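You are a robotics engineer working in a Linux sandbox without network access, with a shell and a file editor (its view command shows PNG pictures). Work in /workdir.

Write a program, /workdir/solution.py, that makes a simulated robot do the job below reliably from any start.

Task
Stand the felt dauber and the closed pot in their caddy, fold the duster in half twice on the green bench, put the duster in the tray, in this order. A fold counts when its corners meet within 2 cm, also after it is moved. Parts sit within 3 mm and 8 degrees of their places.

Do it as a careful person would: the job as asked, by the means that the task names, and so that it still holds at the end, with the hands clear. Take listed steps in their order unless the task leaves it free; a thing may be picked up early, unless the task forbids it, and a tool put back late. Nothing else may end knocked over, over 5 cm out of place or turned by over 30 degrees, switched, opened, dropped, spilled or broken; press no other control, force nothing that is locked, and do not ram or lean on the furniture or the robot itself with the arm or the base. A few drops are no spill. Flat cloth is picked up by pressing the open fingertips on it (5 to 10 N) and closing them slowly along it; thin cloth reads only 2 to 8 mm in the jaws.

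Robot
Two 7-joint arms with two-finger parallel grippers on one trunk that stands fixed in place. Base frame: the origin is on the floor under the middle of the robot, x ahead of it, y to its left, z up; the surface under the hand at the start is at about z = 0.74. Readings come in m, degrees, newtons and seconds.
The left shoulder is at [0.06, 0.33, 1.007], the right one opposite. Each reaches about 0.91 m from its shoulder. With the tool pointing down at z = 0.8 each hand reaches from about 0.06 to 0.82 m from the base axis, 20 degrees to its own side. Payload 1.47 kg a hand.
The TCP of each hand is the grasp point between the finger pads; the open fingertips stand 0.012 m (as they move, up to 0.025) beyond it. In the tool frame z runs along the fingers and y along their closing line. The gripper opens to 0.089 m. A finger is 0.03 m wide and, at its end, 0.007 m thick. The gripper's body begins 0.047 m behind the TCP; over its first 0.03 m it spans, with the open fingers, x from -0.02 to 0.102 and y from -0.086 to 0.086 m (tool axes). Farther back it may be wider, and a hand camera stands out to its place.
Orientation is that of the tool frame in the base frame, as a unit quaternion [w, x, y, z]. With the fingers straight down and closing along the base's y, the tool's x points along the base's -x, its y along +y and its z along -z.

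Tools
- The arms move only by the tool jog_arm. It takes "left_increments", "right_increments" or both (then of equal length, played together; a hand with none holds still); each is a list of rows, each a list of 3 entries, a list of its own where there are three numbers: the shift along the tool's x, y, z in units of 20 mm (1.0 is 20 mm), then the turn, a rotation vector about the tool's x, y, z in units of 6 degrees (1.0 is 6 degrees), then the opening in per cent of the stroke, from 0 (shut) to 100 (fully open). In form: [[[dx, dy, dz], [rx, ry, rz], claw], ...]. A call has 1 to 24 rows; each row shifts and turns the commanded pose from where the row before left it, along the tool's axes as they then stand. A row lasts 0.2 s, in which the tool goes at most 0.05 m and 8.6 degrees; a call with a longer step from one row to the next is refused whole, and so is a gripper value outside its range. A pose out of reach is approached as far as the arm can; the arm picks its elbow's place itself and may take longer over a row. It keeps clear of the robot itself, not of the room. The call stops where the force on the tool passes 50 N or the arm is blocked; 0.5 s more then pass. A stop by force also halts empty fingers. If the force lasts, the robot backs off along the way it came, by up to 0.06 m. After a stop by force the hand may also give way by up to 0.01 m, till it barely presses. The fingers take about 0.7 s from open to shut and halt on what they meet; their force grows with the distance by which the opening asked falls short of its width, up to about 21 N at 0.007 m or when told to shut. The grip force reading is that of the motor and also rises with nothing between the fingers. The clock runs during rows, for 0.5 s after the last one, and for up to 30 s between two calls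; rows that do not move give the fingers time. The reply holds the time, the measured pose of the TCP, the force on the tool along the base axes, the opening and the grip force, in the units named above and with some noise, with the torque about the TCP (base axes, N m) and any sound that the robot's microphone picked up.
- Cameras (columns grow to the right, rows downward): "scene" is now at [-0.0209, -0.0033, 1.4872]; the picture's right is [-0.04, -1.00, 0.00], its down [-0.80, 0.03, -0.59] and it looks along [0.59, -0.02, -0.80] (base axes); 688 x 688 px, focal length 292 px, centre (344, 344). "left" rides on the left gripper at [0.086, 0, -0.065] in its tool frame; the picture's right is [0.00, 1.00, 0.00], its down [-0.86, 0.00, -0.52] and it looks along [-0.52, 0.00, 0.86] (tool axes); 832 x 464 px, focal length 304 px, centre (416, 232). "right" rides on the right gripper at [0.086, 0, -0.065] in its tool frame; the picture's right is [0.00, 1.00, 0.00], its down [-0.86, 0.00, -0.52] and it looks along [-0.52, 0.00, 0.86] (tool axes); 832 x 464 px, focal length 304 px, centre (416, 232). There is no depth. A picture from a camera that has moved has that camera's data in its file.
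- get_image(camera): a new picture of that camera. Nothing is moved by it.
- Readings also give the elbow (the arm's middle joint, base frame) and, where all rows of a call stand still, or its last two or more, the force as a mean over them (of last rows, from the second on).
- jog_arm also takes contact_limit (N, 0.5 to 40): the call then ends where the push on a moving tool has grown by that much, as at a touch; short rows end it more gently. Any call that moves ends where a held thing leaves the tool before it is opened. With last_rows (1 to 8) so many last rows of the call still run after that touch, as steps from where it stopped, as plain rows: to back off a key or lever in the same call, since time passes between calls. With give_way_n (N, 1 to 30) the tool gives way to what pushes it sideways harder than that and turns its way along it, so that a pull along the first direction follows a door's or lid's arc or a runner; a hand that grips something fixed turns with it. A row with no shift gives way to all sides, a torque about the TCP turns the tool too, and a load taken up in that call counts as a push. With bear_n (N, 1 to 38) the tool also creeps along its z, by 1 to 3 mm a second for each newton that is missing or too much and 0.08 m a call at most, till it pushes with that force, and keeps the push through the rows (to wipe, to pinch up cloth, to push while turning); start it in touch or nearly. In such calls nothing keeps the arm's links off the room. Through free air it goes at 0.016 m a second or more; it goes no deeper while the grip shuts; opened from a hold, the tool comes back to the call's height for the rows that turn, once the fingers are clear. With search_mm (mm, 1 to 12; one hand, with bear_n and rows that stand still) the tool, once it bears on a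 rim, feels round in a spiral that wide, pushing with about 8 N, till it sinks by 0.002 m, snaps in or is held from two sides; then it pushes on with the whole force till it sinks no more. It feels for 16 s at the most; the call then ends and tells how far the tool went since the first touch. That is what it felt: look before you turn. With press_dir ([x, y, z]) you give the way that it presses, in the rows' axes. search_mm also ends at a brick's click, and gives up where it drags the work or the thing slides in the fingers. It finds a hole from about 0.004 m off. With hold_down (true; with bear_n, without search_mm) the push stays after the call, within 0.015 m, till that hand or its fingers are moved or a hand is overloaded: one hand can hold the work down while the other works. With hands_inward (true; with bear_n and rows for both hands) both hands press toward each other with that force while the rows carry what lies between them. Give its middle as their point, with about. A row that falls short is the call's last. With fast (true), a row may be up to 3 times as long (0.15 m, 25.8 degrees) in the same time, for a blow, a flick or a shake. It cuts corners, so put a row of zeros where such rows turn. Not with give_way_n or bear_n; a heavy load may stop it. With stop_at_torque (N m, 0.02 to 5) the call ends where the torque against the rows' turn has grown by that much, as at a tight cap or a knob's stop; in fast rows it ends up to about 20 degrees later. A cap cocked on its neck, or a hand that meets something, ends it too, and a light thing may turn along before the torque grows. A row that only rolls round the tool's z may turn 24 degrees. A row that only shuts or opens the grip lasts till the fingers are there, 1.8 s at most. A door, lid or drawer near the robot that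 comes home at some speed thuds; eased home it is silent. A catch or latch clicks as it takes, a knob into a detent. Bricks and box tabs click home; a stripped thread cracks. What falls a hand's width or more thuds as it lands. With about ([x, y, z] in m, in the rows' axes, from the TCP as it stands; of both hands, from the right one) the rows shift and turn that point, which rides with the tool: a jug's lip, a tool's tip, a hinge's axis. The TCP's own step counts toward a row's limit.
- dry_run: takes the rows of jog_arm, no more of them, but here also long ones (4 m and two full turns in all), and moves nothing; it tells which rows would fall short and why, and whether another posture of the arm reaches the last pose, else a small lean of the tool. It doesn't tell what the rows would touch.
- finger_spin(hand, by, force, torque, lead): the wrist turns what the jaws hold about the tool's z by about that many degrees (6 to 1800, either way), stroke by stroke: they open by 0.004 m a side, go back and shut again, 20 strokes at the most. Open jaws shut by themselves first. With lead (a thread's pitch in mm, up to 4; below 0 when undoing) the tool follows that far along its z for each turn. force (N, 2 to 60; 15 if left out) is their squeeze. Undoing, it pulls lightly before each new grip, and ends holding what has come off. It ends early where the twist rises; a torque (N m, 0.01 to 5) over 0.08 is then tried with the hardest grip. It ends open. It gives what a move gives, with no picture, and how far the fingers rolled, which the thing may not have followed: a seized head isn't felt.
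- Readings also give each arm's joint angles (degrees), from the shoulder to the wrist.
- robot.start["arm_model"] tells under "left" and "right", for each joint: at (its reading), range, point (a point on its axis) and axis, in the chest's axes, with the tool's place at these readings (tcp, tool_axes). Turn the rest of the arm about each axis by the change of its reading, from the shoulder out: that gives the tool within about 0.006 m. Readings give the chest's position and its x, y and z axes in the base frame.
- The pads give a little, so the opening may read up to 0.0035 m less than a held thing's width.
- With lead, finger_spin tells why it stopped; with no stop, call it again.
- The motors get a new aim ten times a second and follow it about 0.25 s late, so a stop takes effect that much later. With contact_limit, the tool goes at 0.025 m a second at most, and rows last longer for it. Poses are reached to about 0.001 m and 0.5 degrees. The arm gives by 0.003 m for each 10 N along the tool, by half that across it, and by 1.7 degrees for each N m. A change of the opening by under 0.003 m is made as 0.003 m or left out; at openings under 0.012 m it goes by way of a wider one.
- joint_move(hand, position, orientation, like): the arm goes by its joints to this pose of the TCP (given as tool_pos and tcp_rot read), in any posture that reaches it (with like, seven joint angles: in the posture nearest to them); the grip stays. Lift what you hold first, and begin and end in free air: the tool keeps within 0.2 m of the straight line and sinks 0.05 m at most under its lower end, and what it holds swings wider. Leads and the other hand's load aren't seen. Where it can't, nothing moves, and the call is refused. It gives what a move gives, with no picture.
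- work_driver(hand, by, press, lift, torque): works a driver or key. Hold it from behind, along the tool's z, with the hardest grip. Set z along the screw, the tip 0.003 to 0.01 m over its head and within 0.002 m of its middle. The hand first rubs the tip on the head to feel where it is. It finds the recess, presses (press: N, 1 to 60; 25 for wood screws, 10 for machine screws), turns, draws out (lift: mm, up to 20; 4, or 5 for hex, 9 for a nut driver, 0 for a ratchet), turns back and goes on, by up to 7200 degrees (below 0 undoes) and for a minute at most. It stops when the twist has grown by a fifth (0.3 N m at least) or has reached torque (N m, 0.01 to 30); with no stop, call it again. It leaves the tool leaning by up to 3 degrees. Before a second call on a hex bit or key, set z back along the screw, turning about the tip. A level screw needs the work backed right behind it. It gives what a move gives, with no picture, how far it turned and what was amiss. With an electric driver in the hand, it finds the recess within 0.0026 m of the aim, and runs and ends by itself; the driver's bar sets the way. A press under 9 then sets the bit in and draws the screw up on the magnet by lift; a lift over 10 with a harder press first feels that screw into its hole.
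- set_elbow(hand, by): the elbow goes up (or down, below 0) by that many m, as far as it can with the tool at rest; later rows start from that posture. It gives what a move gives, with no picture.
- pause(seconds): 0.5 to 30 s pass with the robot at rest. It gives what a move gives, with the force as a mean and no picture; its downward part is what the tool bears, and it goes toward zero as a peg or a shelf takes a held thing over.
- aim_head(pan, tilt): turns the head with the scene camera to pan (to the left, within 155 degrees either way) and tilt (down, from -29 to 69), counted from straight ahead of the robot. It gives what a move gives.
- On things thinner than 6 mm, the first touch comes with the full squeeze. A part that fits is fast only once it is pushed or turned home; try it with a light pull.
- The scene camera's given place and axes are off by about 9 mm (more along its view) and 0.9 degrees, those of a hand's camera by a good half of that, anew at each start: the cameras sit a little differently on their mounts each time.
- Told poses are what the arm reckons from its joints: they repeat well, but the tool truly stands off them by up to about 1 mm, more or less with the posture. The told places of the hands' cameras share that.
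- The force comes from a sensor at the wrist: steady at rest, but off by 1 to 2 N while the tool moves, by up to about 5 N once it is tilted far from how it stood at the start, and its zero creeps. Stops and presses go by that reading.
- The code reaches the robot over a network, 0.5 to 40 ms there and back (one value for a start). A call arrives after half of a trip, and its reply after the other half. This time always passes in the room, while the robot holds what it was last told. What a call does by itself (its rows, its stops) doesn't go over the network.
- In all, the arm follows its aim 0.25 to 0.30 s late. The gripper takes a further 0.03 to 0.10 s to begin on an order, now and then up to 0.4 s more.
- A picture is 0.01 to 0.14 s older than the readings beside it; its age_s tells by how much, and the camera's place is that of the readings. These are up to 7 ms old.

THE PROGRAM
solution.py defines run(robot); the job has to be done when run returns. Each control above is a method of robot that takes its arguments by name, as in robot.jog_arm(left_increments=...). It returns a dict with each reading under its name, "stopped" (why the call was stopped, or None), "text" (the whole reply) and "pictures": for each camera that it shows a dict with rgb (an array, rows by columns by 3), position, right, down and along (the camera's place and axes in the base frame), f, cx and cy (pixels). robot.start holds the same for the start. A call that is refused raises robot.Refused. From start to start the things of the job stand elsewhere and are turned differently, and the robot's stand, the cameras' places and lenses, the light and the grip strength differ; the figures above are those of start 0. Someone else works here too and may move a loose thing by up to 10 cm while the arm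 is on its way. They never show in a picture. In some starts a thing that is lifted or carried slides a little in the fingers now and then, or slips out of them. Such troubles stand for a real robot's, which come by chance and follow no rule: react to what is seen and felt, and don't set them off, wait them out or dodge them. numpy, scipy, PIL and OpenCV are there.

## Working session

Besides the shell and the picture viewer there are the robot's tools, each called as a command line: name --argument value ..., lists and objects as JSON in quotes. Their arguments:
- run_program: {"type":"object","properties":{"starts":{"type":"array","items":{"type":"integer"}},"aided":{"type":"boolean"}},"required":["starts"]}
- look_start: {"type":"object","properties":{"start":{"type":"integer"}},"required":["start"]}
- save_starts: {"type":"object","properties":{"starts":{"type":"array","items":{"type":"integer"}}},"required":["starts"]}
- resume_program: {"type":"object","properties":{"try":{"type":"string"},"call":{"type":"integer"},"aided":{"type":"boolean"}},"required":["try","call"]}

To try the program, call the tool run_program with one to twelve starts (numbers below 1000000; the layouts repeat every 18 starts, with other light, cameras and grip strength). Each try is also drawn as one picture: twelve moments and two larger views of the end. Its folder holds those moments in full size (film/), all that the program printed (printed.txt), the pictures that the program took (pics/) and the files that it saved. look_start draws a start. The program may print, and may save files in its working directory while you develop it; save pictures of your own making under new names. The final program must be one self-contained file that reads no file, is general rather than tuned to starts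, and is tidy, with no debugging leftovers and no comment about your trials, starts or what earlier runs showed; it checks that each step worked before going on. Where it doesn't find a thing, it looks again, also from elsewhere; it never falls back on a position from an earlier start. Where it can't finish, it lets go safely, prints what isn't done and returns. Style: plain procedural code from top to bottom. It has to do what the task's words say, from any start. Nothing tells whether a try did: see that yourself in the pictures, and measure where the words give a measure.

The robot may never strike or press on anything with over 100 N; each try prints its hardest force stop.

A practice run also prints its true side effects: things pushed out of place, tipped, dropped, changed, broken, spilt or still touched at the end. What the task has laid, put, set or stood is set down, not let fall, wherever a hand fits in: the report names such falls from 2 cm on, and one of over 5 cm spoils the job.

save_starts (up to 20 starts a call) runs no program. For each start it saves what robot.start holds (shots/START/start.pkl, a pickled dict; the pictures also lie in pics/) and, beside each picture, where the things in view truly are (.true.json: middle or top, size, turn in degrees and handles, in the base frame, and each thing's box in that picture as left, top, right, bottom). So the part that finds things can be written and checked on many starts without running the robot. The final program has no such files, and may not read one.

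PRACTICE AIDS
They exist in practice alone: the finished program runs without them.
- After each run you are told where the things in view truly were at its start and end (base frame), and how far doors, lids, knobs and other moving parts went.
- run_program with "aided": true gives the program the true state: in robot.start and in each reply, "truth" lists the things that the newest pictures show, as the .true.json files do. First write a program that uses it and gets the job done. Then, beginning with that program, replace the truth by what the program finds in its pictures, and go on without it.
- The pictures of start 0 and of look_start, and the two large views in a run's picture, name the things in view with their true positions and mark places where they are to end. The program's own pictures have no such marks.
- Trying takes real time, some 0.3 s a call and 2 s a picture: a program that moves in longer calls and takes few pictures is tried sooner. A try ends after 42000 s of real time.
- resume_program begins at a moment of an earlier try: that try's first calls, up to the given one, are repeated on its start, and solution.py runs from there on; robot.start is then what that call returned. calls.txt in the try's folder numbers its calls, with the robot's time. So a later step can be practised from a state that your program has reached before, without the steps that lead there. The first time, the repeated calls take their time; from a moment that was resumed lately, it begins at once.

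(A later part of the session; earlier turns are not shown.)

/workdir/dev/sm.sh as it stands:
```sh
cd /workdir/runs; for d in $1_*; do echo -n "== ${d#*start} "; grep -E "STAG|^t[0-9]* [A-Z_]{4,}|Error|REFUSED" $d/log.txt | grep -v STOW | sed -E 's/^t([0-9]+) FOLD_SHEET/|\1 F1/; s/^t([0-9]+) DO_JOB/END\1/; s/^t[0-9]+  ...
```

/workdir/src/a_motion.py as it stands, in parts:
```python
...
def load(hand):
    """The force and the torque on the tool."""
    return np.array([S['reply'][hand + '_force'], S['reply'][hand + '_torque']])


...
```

run_program --starts '[333,335,338,339,340,341,342,343,344,345,346,347]' --aided true

```text
start 333: the program ran to its end; ended at 1043 s after 554 calls; force stops 0; side effects: none; picture: runs/185_start333/film.png
truly, at the start (base frame, m): caddy middle [0.55, -0.15, 0.748], turned -90.0 degrees; turned pot middle [0.454, -0.072, 0.759], turned 52.0 degrees; turned lid middle [0.629, 0.04, 0.756], turned -150.0 degrees; felt dauber middle [0.463, -0.211, 0.767], turned 125.0 degrees; duster middle [0.57, 0.16, 0.759], its own corners [[0.598, 0.207, 0.743], [0.664, 0.144, 0.766], [0.479, 0.098, 0.741], [0.52, 0.248, 0.743]], 28% lying open; green bench top [0.74, -0.27, 0.74], turned 180.0 degrees; tray top [0.726, -0.149, 0.745], turned -101.0 degrees; maple pillar middle [0.512, -0.323, 0.822], turned -90.0 degrees; red candle middle [0.458, -0.323, 0.78], turned -90.0 degrees; maple pillar middle [0.512, -0.371, 0.822], turned -90.0 degrees; red candle middle [0.458, -0.371, 0.78], turned -90.0 degrees; maple pillar middle [0.512, -0.419, 0.822], turned -90.0 degrees; red candle middle [0.458, -0.419, 0.78], turned -90.0 degrees; pillar rack middle [0.485, -0.395, 0.752], turned -90.0 degrees; maple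 pillar middle [0.512, -0.467, 0.822], turned -90.0 degrees; red candle middle [0.458, -0.467, 0.78], turned -90.0 degrees
truly, at the end (base frame, m): caddy middle [0.551, -0.15, 0.748], turned -90.0 degrees; turned pot middle [0.551, -0.122, 0.763], turned 52.0 degrees; turned lid middle [0.551, -0.122, 0.79], turned -149.0 degrees; felt dauber middle [0.552, -0.193, 0.771], turned 125.0 degrees; duster middle [0.686, -0.14, 0.751], its own corners [[0.641, -0.067, 0.75], [0.643, -0.058, 0.753], [0.641, -0.067, 0.747], [0.641, -0.066, 0.748]], 22% lying open; green bench top [0.74, -0.27, 0.74], turned 180.0 degrees; tray top [0.726, -0.149, 0.745], turned -101.0 degrees; fan shaft middle [0.458, -0.734, 0.825], turned -90.0 degrees; maple pillar middle [0.512, -0.467, 0.822], turned -90.0 degrees; turned tree middle [0.458, -0.546, 0.783], turned -90.0 degrees; turned tree middle [0.458, -0.593, 0.783], turned -90.0 degrees; turned tree middle [0.458, -0.64, 0.783], turned -90.0 degrees; maple pillar middle [0.512, -0.419, 0.822], turned -90.0 degrees; red candle middle [0.458, -0.467, 0.78], turned -90.0 degrees; turned tree middle [0.458, -0.687, 0.783], turned -90.0 degrees; red candle middle [0.458, -0.419, 0.78], turned -90.0 degrees
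truly, parts that move: postal carton back bottom flap turns from 90 (shut) to 0 (open) degrees: 0 at the start, 0 to 0 on the way, 0 at the end; postal carton back wall turns from 90 (shut) to 0 (open) degrees: 178 at the start, 178 to 178 on the way, 178 at the end; postal carton back top flap turns from 90 (shut) to 0 (open) degrees: 0 at the start, 0 to 0 on the way, 0 at the end; postal carton front bottom flap turns from 90 (shut) to 0 (open) degrees: 0 at the start, 0 to 0 on the way, 0 at the end
Not done: time.

start 335: the program ran to its end; ended at 590 s after 318 calls; force stops 0; side effects: none; picture: runs/185_start335/film.png
truly, at the start (base frame, m): caddy middle [0.335, -0.141, 0.748], turned -95.0 degrees; turned pot middle [0.237, -0.301, 0.759], turned 61.0 degrees; turned lid middle [0.231, -0.189, 0.756], turned -128.0 degrees; felt dauber middle [0.345, -0.033, 0.767], turned 106.0 degrees; duster middle [0.373, 0.157, 0.758], its own corners [[0.406, 0.203, 0.741], [0.467, 0.12, 0.763], [0.27, 0.105, 0.741], [0.341, 0.233, 0.741]], 27% lying open; green bench top [0.54, -0.32, 0.74], turned -180.0 degrees; tray top [0.54, -0.164, 0.745], turned -68.0 degrees; maple pillar middle [0.312, -0.373, 0.822], turned -90.0 degrees; maple pillar middle [0.312, -0.421, 0.822], turned -90.0 degrees; maple pillar middle [0.312, -0.469, 0.822], turned -90.0 degrees; vane wheel middle [0.478, -0.43, 0.763], turned -90.0 degrees; maple pillar middle [0.312, -0.517, 0.822], turned -90.0 degrees; red candle middle [0.258, -0.373, 0.78], turned -90.0 degrees; red candle middle [0.258, -0.421, 0.78], turned -90.0 degrees; pillar rack middle [0.285, -0.445, 0.752], turned -90.0 degrees; red candle middle [0.258, -0.469, 0.78], turned -90.0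 degrees
truly, at the end (base frame, m): caddy middle [0.337, -0.142, 0.748], turned -95.0 degrees; turned pot middle [0.34, -0.114, 0.763], turned 61.0 degrees; turned lid middle [0.34, -0.115, 0.79], turned -129.0 degrees; felt dauber middle [0.332, -0.184, 0.771], turned 105.0 degrees; duster middle [0.544, -0.162, 0.748], its own corners [[0.454, -0.108, 0.747], [0.457, -0.096, 0.746], [0.46, -0.101, 0.747], [0.455, -0.105, 0.746]], 26% lying open; green bench top [0.54, -0.32, 0.74], turned -180.0 degrees; tray top [0.54, -0.163, 0.745], turned -68.0 degrees; maple pillar middle [0.312, -0.517, 0.822], turned -90.0 degrees; maple pillar middle [0.312, -0.469, 0.822], turned -90.0 degrees; maple pillar middle [0.312, -0.421, 0.822], turned -90.0 degrees; red tape gun middle [0.404, 0.45, 0.769], turned 0.0 degrees; pyramid base middle [0.445, -0.64, 0.755], turned -90.0 degrees; postal carton back wall middle [0.38, 0.65, 0.751], turned to 178.0 degrees (shut 90.0, open 0.0); maple pillar middle [0.312, -0.373, 0.822], turned -90.0 degrees; turned tree middle [0.258, -0.596, 0.783], turned -90.0 degrees; postal carton back top flap middle [0.469, 0.65, 0.751], turned to 0.0 degrees (shut 90.0, open 0.0)
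truly, parts that move: postal carton back wall turns from 90 (shut) to 0 (open) degrees: 178 at the start, 178 to 178 on the way, 178 at the end; postal carton back top flap turns from 90 (shut) to 0 (open) degrees: 0 at the start, 0 to 0 on the way, 0 at the end; postal carton back bottom flap turns from 90 (shut) to 0 (open) degrees: 0 at the start, 0 to 0 on the way, 0 at the end; postal carton left wall turns from 90 (shut) to 0 (open) degrees: 2 at the start, 2 to 2 on the way, 2 at the end; postal carton left top flap turns from 90 (shut) to 0 (open) degrees: 0 at the start, 0 to 0 on the way, 0 at the end; postal carton front bottom flap turns from 90 (shut) to 0 (open) degrees: 0 at the start, 0 to 0 on the way, 0 at the end; postal carton left bottom flap turns from 90 (shut) to 0 (open) degrees: 0 at the start, 0 to 0 on the way, 0 at the end
Not done: time.

start 338: the program ran to its end; ended at 524 s after 287 calls; force stops 0; side effects: none; picture: runs/185_start338/film.png
truly, at the start (base frame, m): caddy middle [0.379, -0.198, 0.748], turned -100.0 degrees; turned pot middle [0.334, -0.01, 0.759], turned 93.0 degrees; turned lid middle [0.229, -0.037, 0.756], turned -78.0 degrees; felt dauber middle [0.291, -0.254, 0.767], turned 161.0 degrees; duster middle [0.383, 0.165, 0.756], its own corners [[0.423, 0.178, 0.741], [0.479, 0.126, 0.767], [0.268, 0.14, 0.741], [0.371, 0.252, 0.741]], 28% lying open; green bench top [0.54, -0.27, 0.74], turned 180.0 degrees; tray top [0.576, -0.152, 0.745], turned -98.0 degrees; maple pillar middle [0.312, -0.323, 0.822], turned -90.0 degrees; tray middle [0.576, -0.152, 0.755], turned -98.0 degrees; maple pillar middle [0.312, -0.371, 0.822], turned -90.0 degrees; vane wheel middle [0.478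, -0.38, 0.763], turned -90.0 degrees; maple pillar middle [0.312, -0.419, 0.822], turned -90.0 degrees; red candle middle [0.258, -0.323, 0.78], turned -90.0 degrees; red candle middle [0.258, -0.371, 0.78], turned -90.0 degrees; maple pillar middle [0.312, -0.467, 0.822], turned -90.0 degrees; pillar rack middle [0.285, -0.395, 0.752], turned -90.0 degrees
truly, at the end (base frame, m): caddy middle [0.381, -0.198, 0.748], turned -99.0 degrees; turned pot middle [0.386, -0.17, 0.763], turned 93.0 degrees; turned lid middle [0.386, -0.17, 0.79], turned -78.0 degrees; felt dauber middle [0.374, -0.24, 0.771], turned 159.0 degrees; duster middle [0.589, -0.14, 0.748], its own corners [[0.551, -0.047, 0.751], [0.565, -0.049, 0.746], [0.561, -0.048, 0.748], [0.556, -0.048, 0.746]], 26% lying open; green bench top [0.54, -0.27, 0.74], turned 180.0 degrees; tray top [0.58, -0.152, 0.745], turned -98.0 degrees; maple pillar middle [0.312, -0.467, 0.822], turned -90.0 degrees; red tape gun middle [0.404, 0.5, 0.769], turned 0.0 degrees; maple pillar middle [0.312, -0.419, 0.822], turned -90.0 degrees; pyramid base middle [0.445, -0.59, 0.755], turned -90.0 degrees; fan shaft middle [0.258, -0.734, 0.825], turned -90.0 degrees; turned tree middle [0.258, -0.546, 0.783], turned -90.0 degrees; maple pillar middle [0.312, -0.371, 0.822], turned -90.0 degrees; turned tree middle [0.258, -0.593, 0.783], turned -90.0 degrees; turned tree middle [0.258, -0.64, 0.783], turned -90.0 degrees
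truly, parts that move: postal carton right wall turns from 90 (shut) to 0 (open) degrees: 2 at the start, 2 to 2 on the way, 2 at the end; postal carton back wall turns from 90 (shut) to 0 (open) degrees: 178 at the start, 178 to 178 on the way, 178 at the end; postal carton back top flap turns from 90 (shut) to 0 (open) degrees: 0 at the start, 0 to 0 on the way, 0 at the end; postal carton back bottom flap turns from 90 (shut) to 0 (open) degrees: 0 at the start, 0 to 0 on the way, 0 at the end; postal carton left wall turns from 90 (shut) to 0 (open) degrees: 2 at the start, 2 to 2 on the way, 2 at the end; postal carton left top flap turns from 90 (shut) to 0 (open) degrees: 0 at the start, 0 to 0 on the way, 0 at the end; postal carton front bottom flap turns from 90 (shut) to 0 (open) degrees: 0 at the start, 0 to 0 on the way, 0 at the end
Not done: time.

start 339: the program ran to its end; ended at 507 s after 288 calls; force stops 0; side effects: none; picture: runs/185_start339/film.png
truly, at the start (base frame, m): caddy middle [0.438, -0.146, 0.748], turned -92.0 degrees; turned pot middle [0.386, 0.039, 0.759], turned -133.0 degrees; turned lid middle [0.35, -0.149, 0.756], turned -88.0 degrees; felt dauber middle [0.357, -0.258, 0.767], turned -164.0 degrees; duster middle [0.46, 0.248, 0.757], its own corners [[0.49, 0.302, 0.741], [0.559, 0.223, 0.763], [0.369, 0.167, 0.741], [0.426, 0.317, 0.741]], 28% lying open; green bench top [0.64, -0.27, 0.74], turned 180.0 degrees; tray top [0.633, -0.104, 0.745], turned -96.0 degrees; maple pillar middle [0.412, -0.323, 0.822], turned -90.0 degrees; maple pillar middle [0.412, -0.371, 0.822], turned -90.0 degrees; red candle middle [0.358, -0.323, 0.78], turned -90.0 degrees; maple pillar middle [0.412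, -0.419, 0.822], turned -90.0 degrees; tray middle [0.633, -0.104, 0.755], turned -96.0 degrees; vane wheel middle [0.578, -0.38, 0.763], turned -90.0 degrees; red candle middle [0.358, -0.371, 0.78], turned -90.0 degrees; maple pillar middle [0.412, -0.467, 0.822], turned -90.0 degrees; pillar rack middle [0.385, -0.395, 0.752], turned -90.0 degrees
truly, at the end (base frame, m): caddy middle [0.439, -0.145, 0.748], turned -92.0 degrees; turned pot middle [0.44, -0.117, 0.763], turned -133.0 degrees; turned lid middle [0.44, -0.117, 0.79], turned -88.0 degrees; felt dauber middle [0.437, -0.188, 0.771], turned -165.0 degrees; duster middle [0.645, -0.088, 0.748], its own corners [[0.594, -0.007, 0.749], [0.638, -0.005, 0.767], [0.611, -0.002, 0.762], [0.594, -0.001, 0.746]], 27% lying open; green bench top [0.64, -0.27, 0.74], turned 180.0 degrees; tray top [0.633, -0.104, 0.745], turned -96.0 degrees; maple pillar middle [0.412, -0.467, 0.822], turned -90.0 degrees; fan shaft middle [0.358, -0.734, 0.825], turned -90.0 degrees; maple pillar middle [0.412, -0.419, 0.822], turned -90.0 degrees; turned tree middle [0.358, -0.546, 0.783], turned -90.0 degrees; turned tree middle [0.358, -0.593, 0.783], turned -90.0 degrees; turned tree middle [0.358, -0.64, 0.783], turned -90.0 degrees; red candle middle [0.358, -0.467, 0.78], turned -90.0 degrees; maple pillar middle [0.412, -0.371, 0.822], turned -90.0 degrees; turned tree middle [0.358, -0.687, 0.783], turned -90.0 degrees
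truly, parts that move: postal carton back bottom flap turns from 90 (shut) to 0 (open) degrees: 0 at the start, 0 to 0 on the way, 0 at the end; postal carton back wall turns from 90 (shut) to 0 (open) degrees: 178 at the start, 178 to 178 on the way, 178 at the end; postal carton back top flap turns from 90 (shut) to 0 (open) degrees: 0 at the start, 0 to 0 on the way, 0 at the end; postal carton front bottom flap turns from 90 (shut) to 0 (open) degrees: 0 at the start, 0 to 0 on the way, 0 at the end; postal carton left bottom flap turns from 90 (shut) to 0 (open) degrees: 0 at the start, 0 to 0 on the way, 0 at the end
Not done: time.

start 340: the program ran to its end; ended at 551 s after 323 calls; force stops 0; side effects: none; picture: runs/185_start340/film.png
truly, at the start (base frame, m): caddy middle [0.443, -0.146, 0.748], turned -100.0 degrees; turned pot middle [0.346, -0.168, 0.759], turned 165.0 degrees; turned lid middle [0.419, -0.015, 0.756], turned 44.0 degrees; felt dauber middle [0.394, -0.253, 0.767], turned -131.0 degrees; duster middle [0.442, 0.207, 0.754], its own corners [[0.511, 0.195, 0.742], [0.531, 0.154, 0.761], [0.318, 0.185, 0.741], [0.442, 0.3, 0.741]], 30% lying open; green bench top [0.64, -0.27, 0.74], turned 180.0 degrees; tray top [0.642, -0.118, 0.745], turned -76.0 degrees; maple pillar middle [0.412, -0.323, 0.822], turned -90.0 degrees; maple pillar middle [0.412, -0.371, 0.822], turned -90.0 degrees; red candle middle [0.358, -0.323, 0.78], turned -90.0 degrees; maple pillar middle [0.412, -0.419, 0.822], turned -90.0 degrees; red candle middle [0.358, -0.371, 0.78], turned -90.0 degrees; maple pillar middle [0.412, -0.467, 0.822], turned -90.0 degrees; red candle middle [0.358, -0.419, 0.78], turned -90.0 degrees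; pillar rack middle [0.385, -0.395, 0.752], turned -90.0 degrees; red candle middle [0.358, -0.467, 0.78], turned -90.0 degrees
truly, at the end (base frame, m): caddy middle [0.443, -0.146, 0.748], turned -99.0 degrees; turned pot middle [0.448, -0.118, 0.763], turned 166.0 degrees; turned lid middle [0.448, -0.118, 0.79], turned 41.0 degrees; felt dauber middle [0.436, -0.188, 0.771], turned -131.0 degrees; duster middle [0.652, -0.116, 0.748], its own corners [[0.577, -0.048, 0.754], [0.591, -0.031, 0.746], [0.585, -0.037, 0.747], [0.574, -0.044, 0.747]], 27% lying open; green bench top [0.64, -0.27, 0.74], turned 180.0 degrees; tray top [0.643, -0.12, 0.745], turned -76.0 degrees; maple pillar middle [0.412, -0.467, 0.822], turned -90.0 degrees; fan shaft middle [0.358, -0.734, 0.825], turned -90.0 degrees; maple pillar middle [0.412, -0.419, 0.822], turned -90.0 degrees; turned tree middle [0.358, -0.546, 0.783], turned -90.0 degrees; turned tree middle [0.358, -0.593, 0.783], turned -90.0 degrees; turned tree middle [0.358, -0.64, 0.783], turned -90.0 degrees; red candle middle [0.358, -0.467, 0.78], turned -90.0 degrees; maple pillar middle [0.412, -0.371, 0.822], turned -90.0 degrees; turned tree middle [0.358, -0.687, 0.783], turned -90.0 degrees
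truly, parts that move: postal carton back bottom flap turns from 90 (shut) to 0 (open) degrees: 0 at the start, 0 to 0 on the way, 0 at the end; postal carton back wall turns from 90 (shut) to 0 (open) degrees: 178 at the start, 178 to 178 on the way, 178 at the end; postal carton back top flap turns from 90 (shut) to 0 (open) degrees: 0 at the start, 0 to 0 on the way, 0 at the end; postal carton front bottom flap turns from 90 (shut) to 0 (open) degrees: 0 at the start, 0 to 0 on the way, 0 at the end; postal carton left bottom flap turns from 90 (shut) to 0 (open) degrees: 0 at the start, 0 to 0 on the way, 0 at the end
Not done: time.

start 341: the program ran to its end; ended at 655 s after 367 calls; force stops 0; side effects: none; picture: runs/185_start341/film.png
truly, at the start (base frame, m): caddy middle [0.446, -0.238, 0.748], turned -93.0 degrees; turned pot middle [0.414, -0.117, 0.759], turned -85.0 degrees; turned lid middle [0.338, -0.058, 0.756], turned 94.0 degrees; felt dauber middle [0.444, -0.362, 0.767], turned -46.0 degrees; duster middle [0.421, 0.124, 0.755], its own corners [[0.469, 0.142, 0.741], [0.524, 0.085, 0.765], [0.32, 0.093, 0.742], [0.384, 0.208, 0.741]], 28% lying open; green bench top [0.64, -0.37, 0.74], turned 180.0 degrees; tray top [0.646, -0.225, 0.745], turned -66.0 degrees; maple pillar middle [0.412, -0.423, 0.822], turned -90.0 degrees; maple pillar middle [0.412, -0.471, 0.822], turned -90.0 degrees; red candle middle [0.358, -0.423, 0.78], turned -90.0 degrees; maple pillar middle [0.412, -0.519, 0.822], turned -90.0 degrees; red candle middle [0.358, -0.471, 0.78], turned -90.0 degrees; red candle middle [0.358, -0.519, 0.78], turned -90.0 degrees; maple pillar middle [0.412, -0.567, 0.822], turned -90.0 degrees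; pillar rack middle [0.385, -0.495, 0.752], turned -90.0 degrees; red candle middle [0.358, -0.567, 0.78], turned -90.0 degrees
truly, at the end (base frame, m): caddy middle [0.446, -0.237, 0.748], turned -93.0 degrees; turned pot middle [0.448, -0.209, 0.763], turned -84.0 degrees; turned lid middle [0.448, -0.209, 0.79], turned 95.0 degrees; felt dauber middle [0.444, -0.28, 0.771], turned -47.0 degrees; duster middle [0.664, -0.219, 0.749], its own corners [[0.589, -0.152, 0.751], [0.591, -0.142, 0.746], [0.59, -0.147, 0.749], [0.586, -0.152, 0.749]], 26% lying open; green bench top [0.64, -0.37, 0.74], turned 180.0 degrees; tray top [0.651, -0.224, 0.745], turned -66.0 degrees; maple pillar middle [0.412, -0.567, 0.822], turned -90.0 degrees; maple pillar middle [0.412, -0.519, 0.822], turned -90.0 degrees; maple pillar middle [0.412, -0.471, 0.822], turned -90.0 degrees; maple pillar middle [0.412, -0.423, 0.822], turned -90.0 degrees; red candle middle [0.358, -0.567, 0.78], turned -90.0 degrees; red candle middle [0.358, -0.519, 0.78], turned -90.0 degrees; turned tree middle [0.358, -0.646, 0.783], turned -90.0 degrees; red candle middle [0.358, -0.471, 0.78], turned -90.0 degrees; postal carton back bottom flap middle [0.391, 0.6, 0.751], turned to 0.0 degrees (shut 90.0, open 0.0)
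truly, parts that move: postal carton right bottom flap turns from 90 (shut) to 0 (open) degrees: -0 at the start, -0 to -0 on the way, -0 at the end; postal carton right wall turns from 90 (shut) to 0 (open) degrees: 2 at the start, 2 to 2 on the way, 2 at the end; postal carton back bottom flap turns from 90 (shut) to 0 (open) degrees: 0 at the start, 0 to 0 on the way, 0 at the end; postal carton back wall turns from 90 (shut) to 0 (open) degrees: 178 at the start, 178 to 178 on the way, 178 at the end; postal carton back top flap turns from 90 (shut) to 0 (open) degrees: 0 at the start, 0 to 0 on the way, 0 at the end; postal carton front bottom flap turns from 90 (shut) to 0 (open) degrees: 0 at the start, 0 to 0 on the way, 0 at the end; postal carton left bottom flap turns from 90 (shut) to 0 (open) degrees: 0 at the start, 0 to 0 on the way, 0 at the end; postal carton left wall turns from 90 (shut) to 0 (open) degrees: 2 at the start, 2 to 2 on the way, 2 at the end
Not done: time.

start 342: the program ran to its end; ended at 666 s after 367 calls; force stops 0; side effects: none; picture: runs/185_start342/film.png
truly, at the start (base frame, m): caddy middle [0.496, -0.263, 0.748], turned -86.0 degrees; turned pot middle [0.501, -0.103, 0.759], turned -87.0 degrees; turned lid middle [0.41, -0.083, 0.756], turned -51.0 degrees; felt dauber middle [0.403, -0.231, 0.767], turned -127.0 degrees; duster middle [0.547, 0.089, 0.759], its own corners [[0.579, 0.126, 0.743], [0.646, 0.093, 0.761], [0.447, 0.03, 0.741], [0.511, 0.157, 0.744]], 25% lying open; green bench top [0.69, -0.37, 0.74], turned 180.0 degrees; tray top [0.69, -0.236, 0.745], turned -115.0 degrees; maple pillar middle [0.462, -0.423, 0.822], turned -90.0 degrees; maple pillar middle [0.462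, -0.471, 0.822], turned -90.0 degrees; red candle middle [0.408, -0.423, 0.78], turned -90.0 degrees; maple pillar middle [0.462, -0.519, 0.822], turned -90.0 degrees; red candle middle [0.408, -0.471, 0.78], turned -90.0 degrees; pillar rack middle [0.435, -0.495, 0.752], turned -90.0 degrees; red candle middle [0.408, -0.519, 0.78], turned -90.0 degrees; tray middle [0.69, -0.236, 0.755], turned -115.0 degrees; maple pillar middle [0.462, -0.567, 0.822], turned -90.0 degrees
truly, at the end (base frame, m): caddy middle [0.497, -0.264, 0.748], turned -86.0 degrees; turned pot middle [0.495, -0.236, 0.763], turned -87.0 degrees; turned lid middle [0.496, -0.236, 0.79], turned -52.0 degrees; felt dauber middle [0.499, -0.307, 0.771], turned -127.0 degrees; duster middle [0.717, -0.23, 0.75], its own corners [[0.712, -0.138, 0.771], [0.751, -0.156, 0.765], [0.742, -0.152, 0.769], [0.721, -0.142, 0.767]], 25% lying open; green bench top [0.69, -0.37, 0.74], turned 180.0 degrees; tray top [0.691, -0.238, 0.745], turned -115.0 degrees; maple pillar middle [0.462, -0.567, 0.822], turned -90.0 degrees; maple pillar middle [0.462, -0.519, 0.822], turned -90.0 degrees; maple pillar middle [0.462, -0.471, 0.822], turned -90.0 degrees; maple pillar middle [0.462, -0.423, 0.822], turned -90.0 degrees; red candle middle [0.408, -0.567, 0.78], turned -90.0 degrees; red candle middle [0.408, -0.519, 0.78], turned -90.0 degrees; turned tree middle [0.408, -0.646, 0.783], turned -90.0 degrees; red candle middle [0.408, -0.471, 0.78], turned -90.0 degrees; turned tree middle [0.408, -0.693, 0.783], turned -90.0 degrees
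truly, parts that move: postal carton back bottom flap turns from 90 (shut) to 0 (open) degrees: 0 at the start, 0 to 0 on the way, 0 at the end; postal carton back wall turns from 90 (shut) to 0 (open) degrees: 178 at the start, 178 to 178 on the way, 178 at the end; postal carton back top flap turns from 90 (shut) to 0 (open) degrees: 0 at the start, 0 to 0 on the way, 0 at the end; postal carton front bottom flap turns from 90 (shut) to 0 (open) degrees: 0 at the start, 0 to 0 on the way, 0 at the end; postal carton left bottom flap turns from 90 (shut) to 0 (open) degrees: 0 at the start, 0 to 0 on the way, 0 at the end; postal carton left wall turns from 90 (shut) to 0 (open) degrees: 2 at the start, 2 to 2 on the way, 2 at the end; postal carton left top flap turns from 90 (shut) to 0 (open) degrees: 0 at the start, 0 to 0 on the way, 0 at the end
Not done: time.

start 343: the program ran to its end; ended at 778 s after 429 calls; force stops 0; side effects: none; picture: runs/185_start343/film.png
truly, at the start (base frame, m): caddy middle [0.397, -0.249, 0.748], turned -96.0 degrees; turned pot middle [0.304, -0.088, 0.759], turned -106.0 degrees; turned lid middle [0.295, -0.236, 0.756], turned -151.0 degrees; felt dauber middle [0.398, -0.358, 0.767], turned 32.0 degrees; duster middle [0.403, 0.031, 0.756], its own corners [[0.436, 0.053, 0.741], [0.491, -0.007, 0.764], [0.294, -0.011, 0.741], [0.383, 0.107, 0.741]], 26% lying open; green bench top [0.59, -0.37, 0.74], turned 180.0 degrees; tray top [0.581, -0.246, 0.745], turned -82.0 degrees; maple pillar middle [0.362, -0.423, 0.822], turned -90.0 degrees; maple pillar middle [0.362, -0.471, 0.822], turned -90.0 degrees; maple pillar middle [0.362, -0.519, 0.822], turned -90.0 degrees; red candle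 middle [0.308, -0.423, 0.78], turned -90.0 degrees; red candle middle [0.308, -0.471, 0.78], turned -90.0 degrees; maple pillar middle [0.362, -0.567, 0.822], turned -90.0 degrees; tray middle [0.581, -0.246, 0.755], turned -82.0 degrees; pillar rack middle [0.335, -0.495, 0.752], turned -90.0 degrees; red candle middle [0.308, -0.519, 0.78], turned -90.0 degrees
truly, at the end (base frame, m): caddy middle [0.397, -0.248, 0.748], turned -95.0 degrees; turned pot middle [0.399, -0.22, 0.763], turned -106.0 degrees; turned lid middle [0.399, -0.22, 0.79], turned -151.0 degrees; felt dauber middle [0.392, -0.291, 0.771], turned 33.0 degrees; duster middle [0.593, -0.249, 0.749], its own corners [[0.537, -0.16, 0.746], [0.53, -0.167, 0.751], [0.532, -0.165, 0.748], [0.534, -0.159, 0.746]], 25% lying open; green bench top [0.59, -0.37, 0.74], turned 180.0 degrees; tray top [0.583, -0.245, 0.745], turned -82.0 degrees; maple pillar middle [0.362, -0.567, 0.822], turned -90.0 degrees; maple pillar middle [0.362, -0.519, 0.822], turned -90.0 degrees; maple pillar middle [0.362, -0.471, 0.822], turned -90.0 degrees; maple pillar middle [0.362, -0.423, 0.822], turned -90.0 degrees; red candle middle [0.308, -0.567, 0.78], turned -90.0 degrees; red candle middle [0.308, -0.519, 0.78], turned -90.0 degrees; postal carton back wall middle [0.43, 0.6, 0.751], turned to 178.0 degrees (shut 90.0, open 0.0); turned tree middle [0.308, -0.646, 0.783], turned -90.0 degrees; red candle middle [0.308, -0.471, 0.78], turned -90.0 degrees
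truly, parts that move: postal carton right wall turns from 90 (shut) to 0 (open) degrees: 2 at the start, 2 to 2 on the way, 2 at the end; postal carton back wall turns from 90 (shut) to 0 (open) degrees: 178 at the start, 178 to 178 on the way, 178 at the end; postal carton back bottom flap turns from 90 (shut) to 0 (open) degrees: 0 at the start, 0 to 0 on the way, 0 at the end; postal carton back top flap turns from 90 (shut) to 0 (open) degrees: 0 at the start, 0 to 0 on the way, 0 at the end; postal carton front bottom flap turns from 90 (shut) to 0 (open) degrees: 0 at the start, 0 to 0 on the way, 0 at the end; postal carton left wall turns from 90 (shut) to 0 (open) degrees: 2 at the start, 2 to 2 on the way, 2 at the end; postal carton left bottom flap turns from 90 (shut) to 0 (open) degrees: 0 at the start, 0 to 0 on the way, 0 at the end; postal carton left top flap turns from 90 (shut) to 0 (open) degrees: 0 at the start, 0 to 0 on the way, 0 at the end
Not done: time.

start 344: the program ran to its end; ended at 617 s after 329 calls; force stops 0; side effects: none; picture: runs/185_start344/film.png
truly, at the start (base frame, m): caddy middle [0.46, -0.245, 0.748], turned -75.0 degrees; turned pot middle [0.45, -0.071, 0.759], turned 76.0 degrees; turned lid middle [0.348, -0.209, 0.756], turned -109.0 degrees; felt dauber middle [0.335, -0.069, 0.767], turned -178.0 degrees; duster middle [0.507, 0.125, 0.756], its own corners [[0.525, 0.175, 0.741], [0.609, 0.163, 0.755], [0.42, 0.036, 0.741], [0.459, 0.19, 0.741]], 27% lying open; green bench top [0.64, -0.32, 0.74], turned 180.0 degrees; tray top [0.649, -0.207, 0.745], turned -81.0 degrees; maple pillar middle [0.412, -0.373, 0.822], turned -90.0 degrees; maple pillar middle [0.412, -0.421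, 0.822], turned -90.0 degrees; red candle middle [0.358, -0.373, 0.78], turned -90.0 degrees; maple pillar middle [0.412, -0.469, 0.822], turned -90.0 degrees; red candle middle [0.358, -0.421, 0.78], turned -90.0 degrees; maple pillar middle [0.412, -0.517, 0.822], turned -90.0 degrees; red candle middle [0.358, -0.469, 0.78], turned -90.0 degrees; pillar rack middle [0.385, -0.445, 0.752], turned -90.0 degrees; red candle middle [0.358, -0.517, 0.78], turned -90.0 degrees
truly, at the end (base frame, m): caddy middle [0.461, -0.245, 0.748], turned -75.0 degrees; turned pot middle [0.455, -0.217, 0.763], turned 77.0 degrees; turned lid middle [0.455, -0.217, 0.79], turned -109.0 degrees; felt dauber middle [0.473, -0.286, 0.771], turned -178.0 degrees; duster middle [0.422, 0.136, 0.743], its own corners [[0.316, -0.055, 0.742], [0.603, 0.039, 0.743], [0.515, 0.325, 0.741], [0.289, 0.214, 0.75]], 87% lying open; green bench top [0.64, -0.32, 0.74], turned 180.0 degrees; tray top [0.649, -0.207, 0.745], turned -81.0 degrees; maple pillar middle [0.412, -0.517, 0.822], turned -90.0 degrees; maple pillar middle [0.412, -0.469, 0.822], turned -90.0 degrees; maple pillar middle [0.412, -0.421, 0.822], turned -90.0 degrees; turned tree middle [0.358, -0.596, 0.783], turned -90.0 degrees; red candle middle [0.358, -0.517, 0.78], turned -90.0 degrees; turned tree middle [0.358, -0.643, 0.783], turned -90.0 degrees; red candle middle [0.358, -0.469, 0.78], turned -90.0 degrees; maple pillar middle [0.412, -0.373, 0.822], turned -90.0 degrees; fan shaft middle [0.358, -0.784, 0.825], turned -90.0 degrees
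truly, parts that move: postal carton right bottom flap turns from 90 (shut) to 0 (open) degrees: -0 at the start, -0 to -0 on the way, -0 at the end; postal carton back bottom flap turns from 90 (shut) to 0 (open) degrees: 0 at the start, 0 to 0 on the way, 0 at the end; postal carton right wall turns from 90 (shut) to 0 (open) degrees: 2 at the start, 2 to 2 on the way, 2 at the end; postal carton back wall turns from 90 (shut) to 0 (open) degrees: 178 at the start, 178 to 178 on the way, 178 at the end; postal carton right top flap turns from 90 (shut) to 0 (open) degrees: -0 at the start, -0 to -0 on the way, -0 at the end; postal carton back top flap turns from 90 (shut) to 0 (open) degrees: 0 at the start, 0 to 0 on the way, 0 at the end; postal carton front bottom flap turns from 90 (shut) to 0 (open) degrees: 0 at the start, 0 to 0 on the way, 0 at the end; postal carton left bottom flap turns from 90 (shut) to 0 (open) degrees: 0 at the start, 0 to 0 on the way, 0 at the end
Not done: time.

start 345: the program ran to its end; ended at 563 s after 320 calls; force stops 0; side effects: none; picture: runs/185_start345/film.png
truly, at the start (base frame, m): caddy middle [0.4, -0.1, 0.748], turned -90.0 degrees; turned pot middle [0.301, -0.05, 0.759], turned 38.0 degrees; turned lid middle [0.372, 0.063, 0.756], turned -110.0 degrees; felt dauber middle [0.384, -0.203, 0.767], turned 22.0 degrees; duster middle [0.463, 0.233, 0.756], its own corners [[0.508, 0.251, 0.741], [0.549, 0.168, 0.761], [0.335, 0.225, 0.741], [0.469, 0.322, 0.741]], 29% lying open; green bench top [0.59, -0.22, 0.74], turned 180.0 degrees; tray top [0.589, -0.086, 0.745], turned -80.0 degrees; maple pillar middle [0.362, -0.273, 0.822], turned -90.0 degrees; maple pillar middle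 [0.362, -0.321, 0.822], turned -90.0 degrees; red candle middle [0.308, -0.273, 0.78], turned -90.0 degrees; maple pillar middle [0.362, -0.369, 0.822], turned -90.0 degrees; red candle middle [0.308, -0.321, 0.78], turned -90.0 degrees; tray middle [0.589, -0.086, 0.755], turned -80.0 degrees; maple pillar middle [0.362, -0.417, 0.822], turned -90.0 degrees; red candle middle [0.308, -0.369, 0.78], turned -90.0 degrees; pillar rack middle [0.335, -0.345, 0.752], turned -90.0 degrees
truly, at the end (base frame, m): caddy middle [0.401, -0.1, 0.748], turned -90.0 degrees; turned pot middle [0.401, -0.072, 0.763], turned 31.0 degrees; turned lid middle [0.401, -0.072, 0.79], turned -110.0 degrees; felt dauber middle [0.401, -0.143, 0.771], turned 23.0 degrees; duster middle [0.591, -0.097, 0.748], its own corners [[0.513, -0.026, 0.749], [0.52, -0.017, 0.746], [0.52, -0.018, 0.749], [0.515, -0.023, 0.749]], 26% lying open; green bench top [0.59, -0.22, 0.74], turned 180.0 degrees; tray top [0.59, -0.088, 0.745], turned -80.0 degrees; fan shaft middle [0.308, -0.684, 0.825], turned -90.0 degrees; maple pillar middle [0.362, -0.417, 0.822], turned -90.0 degrees; red tape gun middle [0.454, 0.55, 0.769], turned 0.0 degrees; turned tree middle [0.308, -0.543, 0.783], turned -90.0 degrees; turned tree middle [0.308, -0.59, 0.783], turned -90.0 degrees; turned tree middle [0.308, -0.496, 0.783], turned -90.0 degrees; turned tree middle [0.308, -0.637, 0.783], turned -90.0 degrees; maple pillar middle [0.362, -0.369, 0.822], turned -90.0 degrees; pyramid base middle [0.495, -0.54, 0.755], turned -90.0 degrees
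truly, parts that move: postal carton right wall turns from 90 (shut) to 0 (open) degrees: 2 at the start, 2 to 2 on the way, 2 at the end; postal carton back wall turns from 90 (shut) to 0 (open) degrees: 178 at the start, 178 to 178 on the way, 178 at the end; postal carton back bottom flap turns from 90 (shut) to 0 (open) degrees: 0 at the start, 0 to 0 on the way, 0 at the end; postal carton back top flap turns from 90 (shut) to 0 (open) degrees: 0 at the start, 0 to 0 on the way, 0 at the end
Not done: time.

start 346: the program ran to its end; ended at 620 s after 336 calls; force stops 0; side effects: none; picture: runs/185_start346/film.png
truly, at the start (base frame, m): caddy middle [0.518, -0.281, 0.748], turned -90.0 degrees; turned pot middle [0.507, -0.072, 0.759], turned 168.0 degrees; turned lid middle [0.422, -0.22, 0.756], turned -19.0 degrees; felt dauber middle [0.38, -0.342, 0.767], turned 67.0 degrees; duster middle [0.518, 0.073, 0.76], its own corners [[0.546, 0.123, 0.741], [0.608, 0.043, 0.754], [0.413, 0.011, 0.741], [0.496, 0.153, 0.742]], 26% lying open; green bench top [0.69, -0.37, 0.74], turned -180.0 degrees; tray top [0.699, -0.222, 0.745], turned -75.0 degrees; maple pillar middle [0.462, -0.423, 0.822], turned -90.0 degrees; maple pillar middle [0.462, -0.471, 0.822], turned -90.0 degrees; maple pillar middle [0.462, -0.519, 0.822], turned -90.0 degrees; red candle middle [0.408, -0.423, 0.78], turned -90.0 degrees; maple pillar middle [0.462, -0.567, 0.822], turned -90.0 degrees; red candle middle [0.408, -0.471, 0.78], turned -90.0 degrees; red candle middle [0.408, -0.519, 0.78], turned -90.0 degrees; pillar rack middle [0.435, -0.495, 0.752], turned -90.0 degrees; red candle middle [0.408, -0.567, 0.78], turned -90.0 degrees
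truly, at the end (base frame, m): caddy middle [0.519, -0.282, 0.748], turned -90.0 degrees; turned pot middle [0.519, -0.255, 0.763], turned 168.0 degrees; turned lid middle [0.519, -0.255, 0.79], turned -19.0 degrees; felt dauber middle [0.519, -0.324, 0.771], turned 66.0 degrees; duster middle [0.544, 0.098, 0.744], its own corners [[0.666, -0.063, 0.741], [0.659, 0.251, 0.741], [0.399, 0.255, 0.741], [0.396, -0.051, 0.741]], 85% lying open; green bench top [0.69, -0.37, 0.74], turned -180.0 degrees; tray top [0.699, -0.222, 0.745], turned -75.0 degrees; maple pillar middle [0.462, -0.567, 0.822], turned -90.0 degrees; maple pillar middle [0.462, -0.519, 0.822], turned -90.0 degrees; maple pillar middle [0.462, -0.471, 0.822], turned -90.0 degrees; maple pillar middle [0.462, -0.423, 0.822], turned -90.0 degrees; red candle middle [0.408, -0.567, 0.78], turned -90.0 degrees; red candle middle [0.408, -0.519, 0.78], turned -90.0 degrees; turned tree middle [0.408, -0.646, 0.783], turned -90.0 degrees; red candle middle [0.408, -0.471, 0.78], turned -90.0 degrees; turned tree middle [0.408, -0.693, 0.783], turned -90.0 degrees
truly, parts that move: postal carton back bottom flap turns from 90 (shut) to 0 (open) degrees: 0 at the start, 0 to 0 on the way, 0 at the end; postal carton back wall turns from 90 (shut) to 0 (open) degrees: 178 at the start, 178 to 178 on the way, 178 at the end; postal carton back top flap turns from 90 (shut) to 0 (open) degrees: 0 at the start, 0 to 0 on the way, 0 at the end; postal carton front bottom flap turns from 90 (shut) to 0 (open) degrees: 0 at the start, 0 to 0 on the way, 0 at the end; postal carton left bottom flap turns from 90 (shut) to 0 (open) degrees: 0 at the start, 0 to 0 on the way, 0 at the end; postal carton left wall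 turns from 90 (shut) to 0 (open) degrees: 2 at the start, 2 to 2 on the way, 2 at the end; postal carton left top flap turns from 90 (shut) to 0 (open) degrees: 0 at the start, 0 to 0 on the way, 0 at the end
Not done: time.

start 347: the program ran to its end; ended at 117 s after 96 calls; force stops 0; side effects: none; picture: runs/185_start347/film.png
truly, at the start (base frame, m): caddy middle [0.511, -0.266, 0.748], turned -82.0 degrees; turned pot middle [0.378, -0.12, 0.759], turned 31.0 degrees; turned lid middle [0.373, -0.261, 0.756], turned -38.0 degrees; felt dauber middle [0.516, -0.116, 0.767], turned -38.0 degrees; duster middle [0.598, 0.041, 0.76], its own corners [[0.625, 0.08, 0.742], [0.69, 0.018, 0.755], [0.502, -0.021, 0.741], [0.567, 0.115, 0.742]], 26% lying open; green bench top [0.69, -0.37, 0.74], turned -180.0 degrees; tray top [0.707, -0.244, 0.745], turned -70.0 degrees; maple pillar middle [0.462, -0.423, 0.822], turned -90.0 degrees; maple pillar middle [0.462, -0.471, 0.822], turned -90.0 degrees; maple pillar middle [0.462, -0.519, 0.822], turned -90.0 degrees; red candle middle [0.408, -0.423, 0.78], turned -90.0 degrees; vane wheel middle [0.628, -0.48, 0.763], turned -90.0 degrees; red candle middle [0.408, -0.471, 0.78], turned -90.0 degrees; maple pillar middle [0.462, -0.567, 0.822], turned -90.0 degrees; pillar rack middle [0.435, -0.495, 0.752], turned -90.0 degrees; tray middle [0.707, -0.244, 0.755], turned -70.0 degrees
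truly, at the end (base frame, m): caddy middle [0.511, -0.266, 0.748], turned -82.0 degrees; turned pot middle [0.378, -0.12, 0.759], turned 31.0 degrees; turned lid middle [0.373, -0.261, 0.756], turned -38.0 degrees; felt dauber middle [0.464, -0.381, 0.751], turned 65.0 degrees; duster middle [0.598, 0.041, 0.76], its own corners [[0.625, 0.08, 0.742], [0.69, 0.018, 0.755], [0.502, -0.021, 0.741], [0.567, 0.115, 0.742]], 26% lying open; green bench top [0.69, -0.37, 0.74], turned -180.0 degrees; tray top [0.707, -0.244, 0.745], turned -70.0 degrees; maple pillar middle [0.462, -0.567, 0.822], turned -90.0 degrees; maple pillar middle [0.462, -0.519, 0.822], turned -90.0 degrees; maple pillar middle [0.462, -0.471, 0.822], turned -90.0 degrees; maple pillar middle [0.462, -0.423, 0.822], turned -90.0 degrees; red candle middle [0.408, -0.567, 0.78], turned -90.0 degrees; red candle middle [0.408, -0.519, 0.78], turned -90.0 degrees; turned tree middle [0.408, -0.646, 0.783], turned -90.0 degrees; red candle middle [0.408, -0.471, 0.78], turned -90.0 degrees; turned tree middle [0.408, -0.693, 0.783], turned -90.0 degrees
truly, parts that move: postal carton back bottom flap turns from 90 (shut) to 0 (open) degrees: 0 at the start, 0 to 0 on the way, 0 at the end; postal carton back wall turns from 90 (shut) to 0 (open) degrees: 178 at the start, 178 to 178 on the way, 178 at the end; postal carton back top flap turns from 90 (shut) to 0 (open) degrees: 0 at the start, 0 to 0 on the way, 0 at the end; postal carton front bottom flap turns from 90 (shut) to 0 (open) degrees: 0 at the start, 0 to 0 on the way, 0 at the end; postal carton left bottom flap turns from 90 (shut) to 0 (open) degrees: 0 at the start, 0 to 0 on the way, 0 at the end; postal carton left wall turns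 from 90 (shut) to 0 (open) degrees: 2 at the start, 2 to 2 on the way, 2 at the end; postal carton left top flap turns from 90 (shut) to 0 (open) degrees: 0 at the start, 0 to 0 on the way, 0 at the end
Not done: the dauber is not in its place, and the steps after that are left.
```

```bash
cd /workdir/runs; for d in 185_*; do echo "== ${d#*start}"; grep -E "CHECK|STAG|OP |DRAW_IN|EDGE|IRON|FORCED|BEFORE" $d/log.txt | sed -E 's/^t[0-9]+ +//; s/gap //; s/(STAG [0-9]+).*/\1/; s/(OP [a-z]+ [0-9]+).*/\1/;s/(BEFORE [0-9]+).*/\1/' | tr '\n' ' '; echo; done; grep -v "find caddy" 185_start347/log.txt | sed -n 6,22p | cut -c1-170; cd ../dev; python3 - <<'E'
import pickle,cv2,numpy as np,glob
T=[]
for st in (333,335,338,339,340,341,342,343,345):
    im=cv2.imread('/workdir/runs/185_start%d/dbg.jpg'%st); n=len(pickle.load(open('/workdir/runs/185_start%d/data.pkl'%st,'rb')))
    T.append(np.vstack([cv2.resize(im[k//6*300:k//6*300+300,k%6*300:k%6*300+300],(210,210),interpolation=cv2.INTER_AREA) for k in range(n-4,n)]))
cv2.imwrite('v.jpg',np.hstack(T))
E
```

```text
== 333
EDGE42 11.5>49.0 EDGE46 11.2>52.9 EDGE39 11.2>45.7 EDGE42 7.9>4.0 BEFORE 10 CHECK 8 (7 3 1)(2 6 3)(5 -1 5) STAG 7 EDGE50 2.5>2.5 EDGE56 3.2>3.2 DRAW_IN   CHECK 10 (1 4 1)(-3 5 4)(4 -2 6) STAG 11 OP diag 16 OP diag 17 CHECK 17 (2 5 1)(-1 5 3)(15 -1 3) STAG 17 OP side 13 OP side 11 CHECK 11 (1 1 1)(0 0 3)(9 3 6) 
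== 335
EDGE42 6.5>6.5 BEFORE 9 CHECK 7 (3 1 0)(0 -5 1)(0 -3 3) STAG 7 EDGE50 2.9>2.9 DRAW_IN   CHECK 14 (-9 -0 2)(-5 -5 1)(-10 -9 4) STAG 9 OP diag 9 OP diag 8 CHECK 8 (-8 1 1)(-5 -4 1)(-8 -0 2) STAG 11 OP side 11 OP side 12 CHECK 12 (-9 2 0)(-5 -3 1)(-12 2 1) STAG 16 
== 338
EDGE42 8.0>4.4 BEFORE 12 CHECK 12 (5 3 0)(4 11 0)(1 8 2) STAG 4 EDGE50 3.6>3.6 DRAW_IN   CHECK 11 (-2 4 0)(-2 11 0)(-5 8 2) STAG 13 OP diag 11 OP diag 18 CHECK 18 (-1 4 2)(-3 8 1)(-4 12 12) STAG 37 OP side 10 OP side 15 CHECK 15 (-1 4 2)(-3 8 0)(-5 13 5) STAG 40 
== 339
EDGE42 5.6>5.6 BEFORE 16 CHECK 11 (-1 -4 1)(1 4 1)(-7 -4 3) STAG 7 EDGE50 2.8>2.8 DRAW_IN   CHECK 37 (-5 12 -10)(-24 23 -16)(-33 -1 -16) OP diag 39 OP diag 44 CHECK 44 (-9 22 -5)(-14 37 -21)(-15 31 -15) STAG 75 OP side 48 OP side 49 CHECK 49 (-9 26 -5)(-16 41 -21)(-21 39 -18) STAG 73 
== 340
EDGE42 4.0>4.0 BEFORE 21 CHECK 18 (1 18 0)(-1 6 1)(1 5 8) STAG 14 IRON   CHECK 18 (-2 6 0)(1 18 0)(-2 16 7) STAG 4 EDGE50 3.2>3.2 DRAW_IN   CHECK 23 (-9 4 2)(-18 14 2)(-21 5 9) STAG 24 OP diag 23 OP diag 24 CHECK 24 (-8 4 2)(-17 14 1)(-19 10 10) STAG 30 OP side 23 OP side 23 CHECK 23 (-7 5 1)(-15 16 1)(-18 12 8) STAG 32 
== 341
STOP jog_arm stopped in row 4 (left hand): the held thing left the tool; the commanded pose is now the measured one EDGE42 8.4>5.3 BEFORE 14 CHECK 10 (-2 2 0)(-1 5 0)(-5 -3 5) STAG 8 EDGE50 2.4>2.4 EDGE56 3.1>3.1 DRAW_IN   CHECK 20 (-8 -2 -2)(-15 1 -2)(-13 -15 -2) OP diag 15 OP diag 11 CHECK 11 (-6 -1 0)(-11 2 0)(-8 -2 2) STAG 14 OP side 11 OP side 12 CHECK 12 (-5 1 3)(-10 5 3)(-10 2 5) STAG 20 
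== 342
EDGE42 6.5>6.5 BEFORE 18 CHECK 17 (-1 17 0)(0 5 1)(-4 14 2) STAG 2 EDGE50 5.7>5.7 DRAW_IN   CHECK 30 (-13 27 -5)(-3 7 2)(-13 15 -4) STAG 32 OP diag 31 OP diag 31 CHECK 31 (-13 28 4)(-4 8 3)(-10 23 5) STAG 61 OP side 32 OP side 43 CHECK 43 (-14 30 2)(-4 9 4)(-18 39 6) 
== 343
EDGE42 5.2>5.2 BEFORE 13 CHECK 16 (2 0 1)(-1 -1 2)(-13 3 5) STAG 15 IRON   CHECK 9 (2 1 1)(-1 -0 2)(-6 2 5) STAG 9 EDGE50 2.4>2.4 EDGE56 4.1>4.1 DRAW_IN   CHECK 20 (-0 1 0)(-6 2 2)(-10 -16 5) STAG 17 OP diag 8 OP diag 8 CHECK 8 (-1 2 0)(-6 2 2)(-2 1 7) STAG 5 OP side 9 OP side 11 CHECK 11 (0 3 0)(-6 3 2)(-9 5 5) STAG 11 
== 344

== 345
EDGE42 7.2>7.2 BEFORE 11 CHECK 12 (-2 8 1)(2 3 2)(-8 8 3) STAG 11 EDGE50 2.5>2.5 EDGE56 9.4>9.4 DRAW_IN   CHECK 10 (-8 4 3)(-1 -0 3)(-9 0 4) STAG 11 OP diag 9 OP diag 8 CHECK 8 (-7 4 2)(-1 1 2)(-6 3 3) STAG 10 OP side 12 OP side 12 CHECK 12 (-7 4 3)(-1 -0 3)(-10 5 3) STAG 14 
== 346

== 347
STOP jog_arm stopped in row 13 (right hand): the held thing left the tool; the commanded pose is now the measured one 
t20  find dauber None (516 -116) foot 740.0 tilt 0
t20 seated right dauber False (512 -273 900) w88.8 F [0.0, 0.0, 0.0] (516 -116) foot 740.0 tilt 0
t23  find dauber (516 -115) 0 sc0.89 err(-0 1) 
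t24  find dauber (516 -115) 0 sc0.86 err(-0 1) 
t29 pick right dauber True (516 -116 787) w19.2 F [0.0, -0.0, 0.0] (516 -116) foot 740.0 tilt 1
t29   STOP jog_arm stopped in row 13 (right hand): the held thing left the tool; the commanded pose is now the measured one
t32 carry right dauber False (516 -307 815) w0.0 F [-0.0, 0.0, -0.0] (518 -286) foot 755.0 tilt 14
t36  find dauber None (464 -381) foot 733.0 tilt 94
t36 seated right dauber False (512 -272 900) w88.4 F [-0.0, -0.0, 0.0] (464 -381) foot 733.0 tilt 94
t40  find dauber None (464 -381) foot 733.0 tilt 94
t43  find dauber (582 -427) 0 sc0.62 err(118 -46) (464 -381) foot 733.0 tilt 94
t45  find dauber None (464 -381) foot 733.0 tilt 94
t45 seated right dauber False (512 -273 900) w88.4 F [-0.0, -0.0, 0.0] (464 -381) foot 733.0 tilt 94
t48  find dauber (579 -426) 0 sc0.59 err(115 -45) (464 -381) foot 733.0 tilt 94
t49  find dauber None (464 -381) foot 733.0 tilt 94
t55  find dauber None (464 -381) foot 733.0 tilt 94
t59  find dauber None (464 -381) foot 733.0 tilt 94
```

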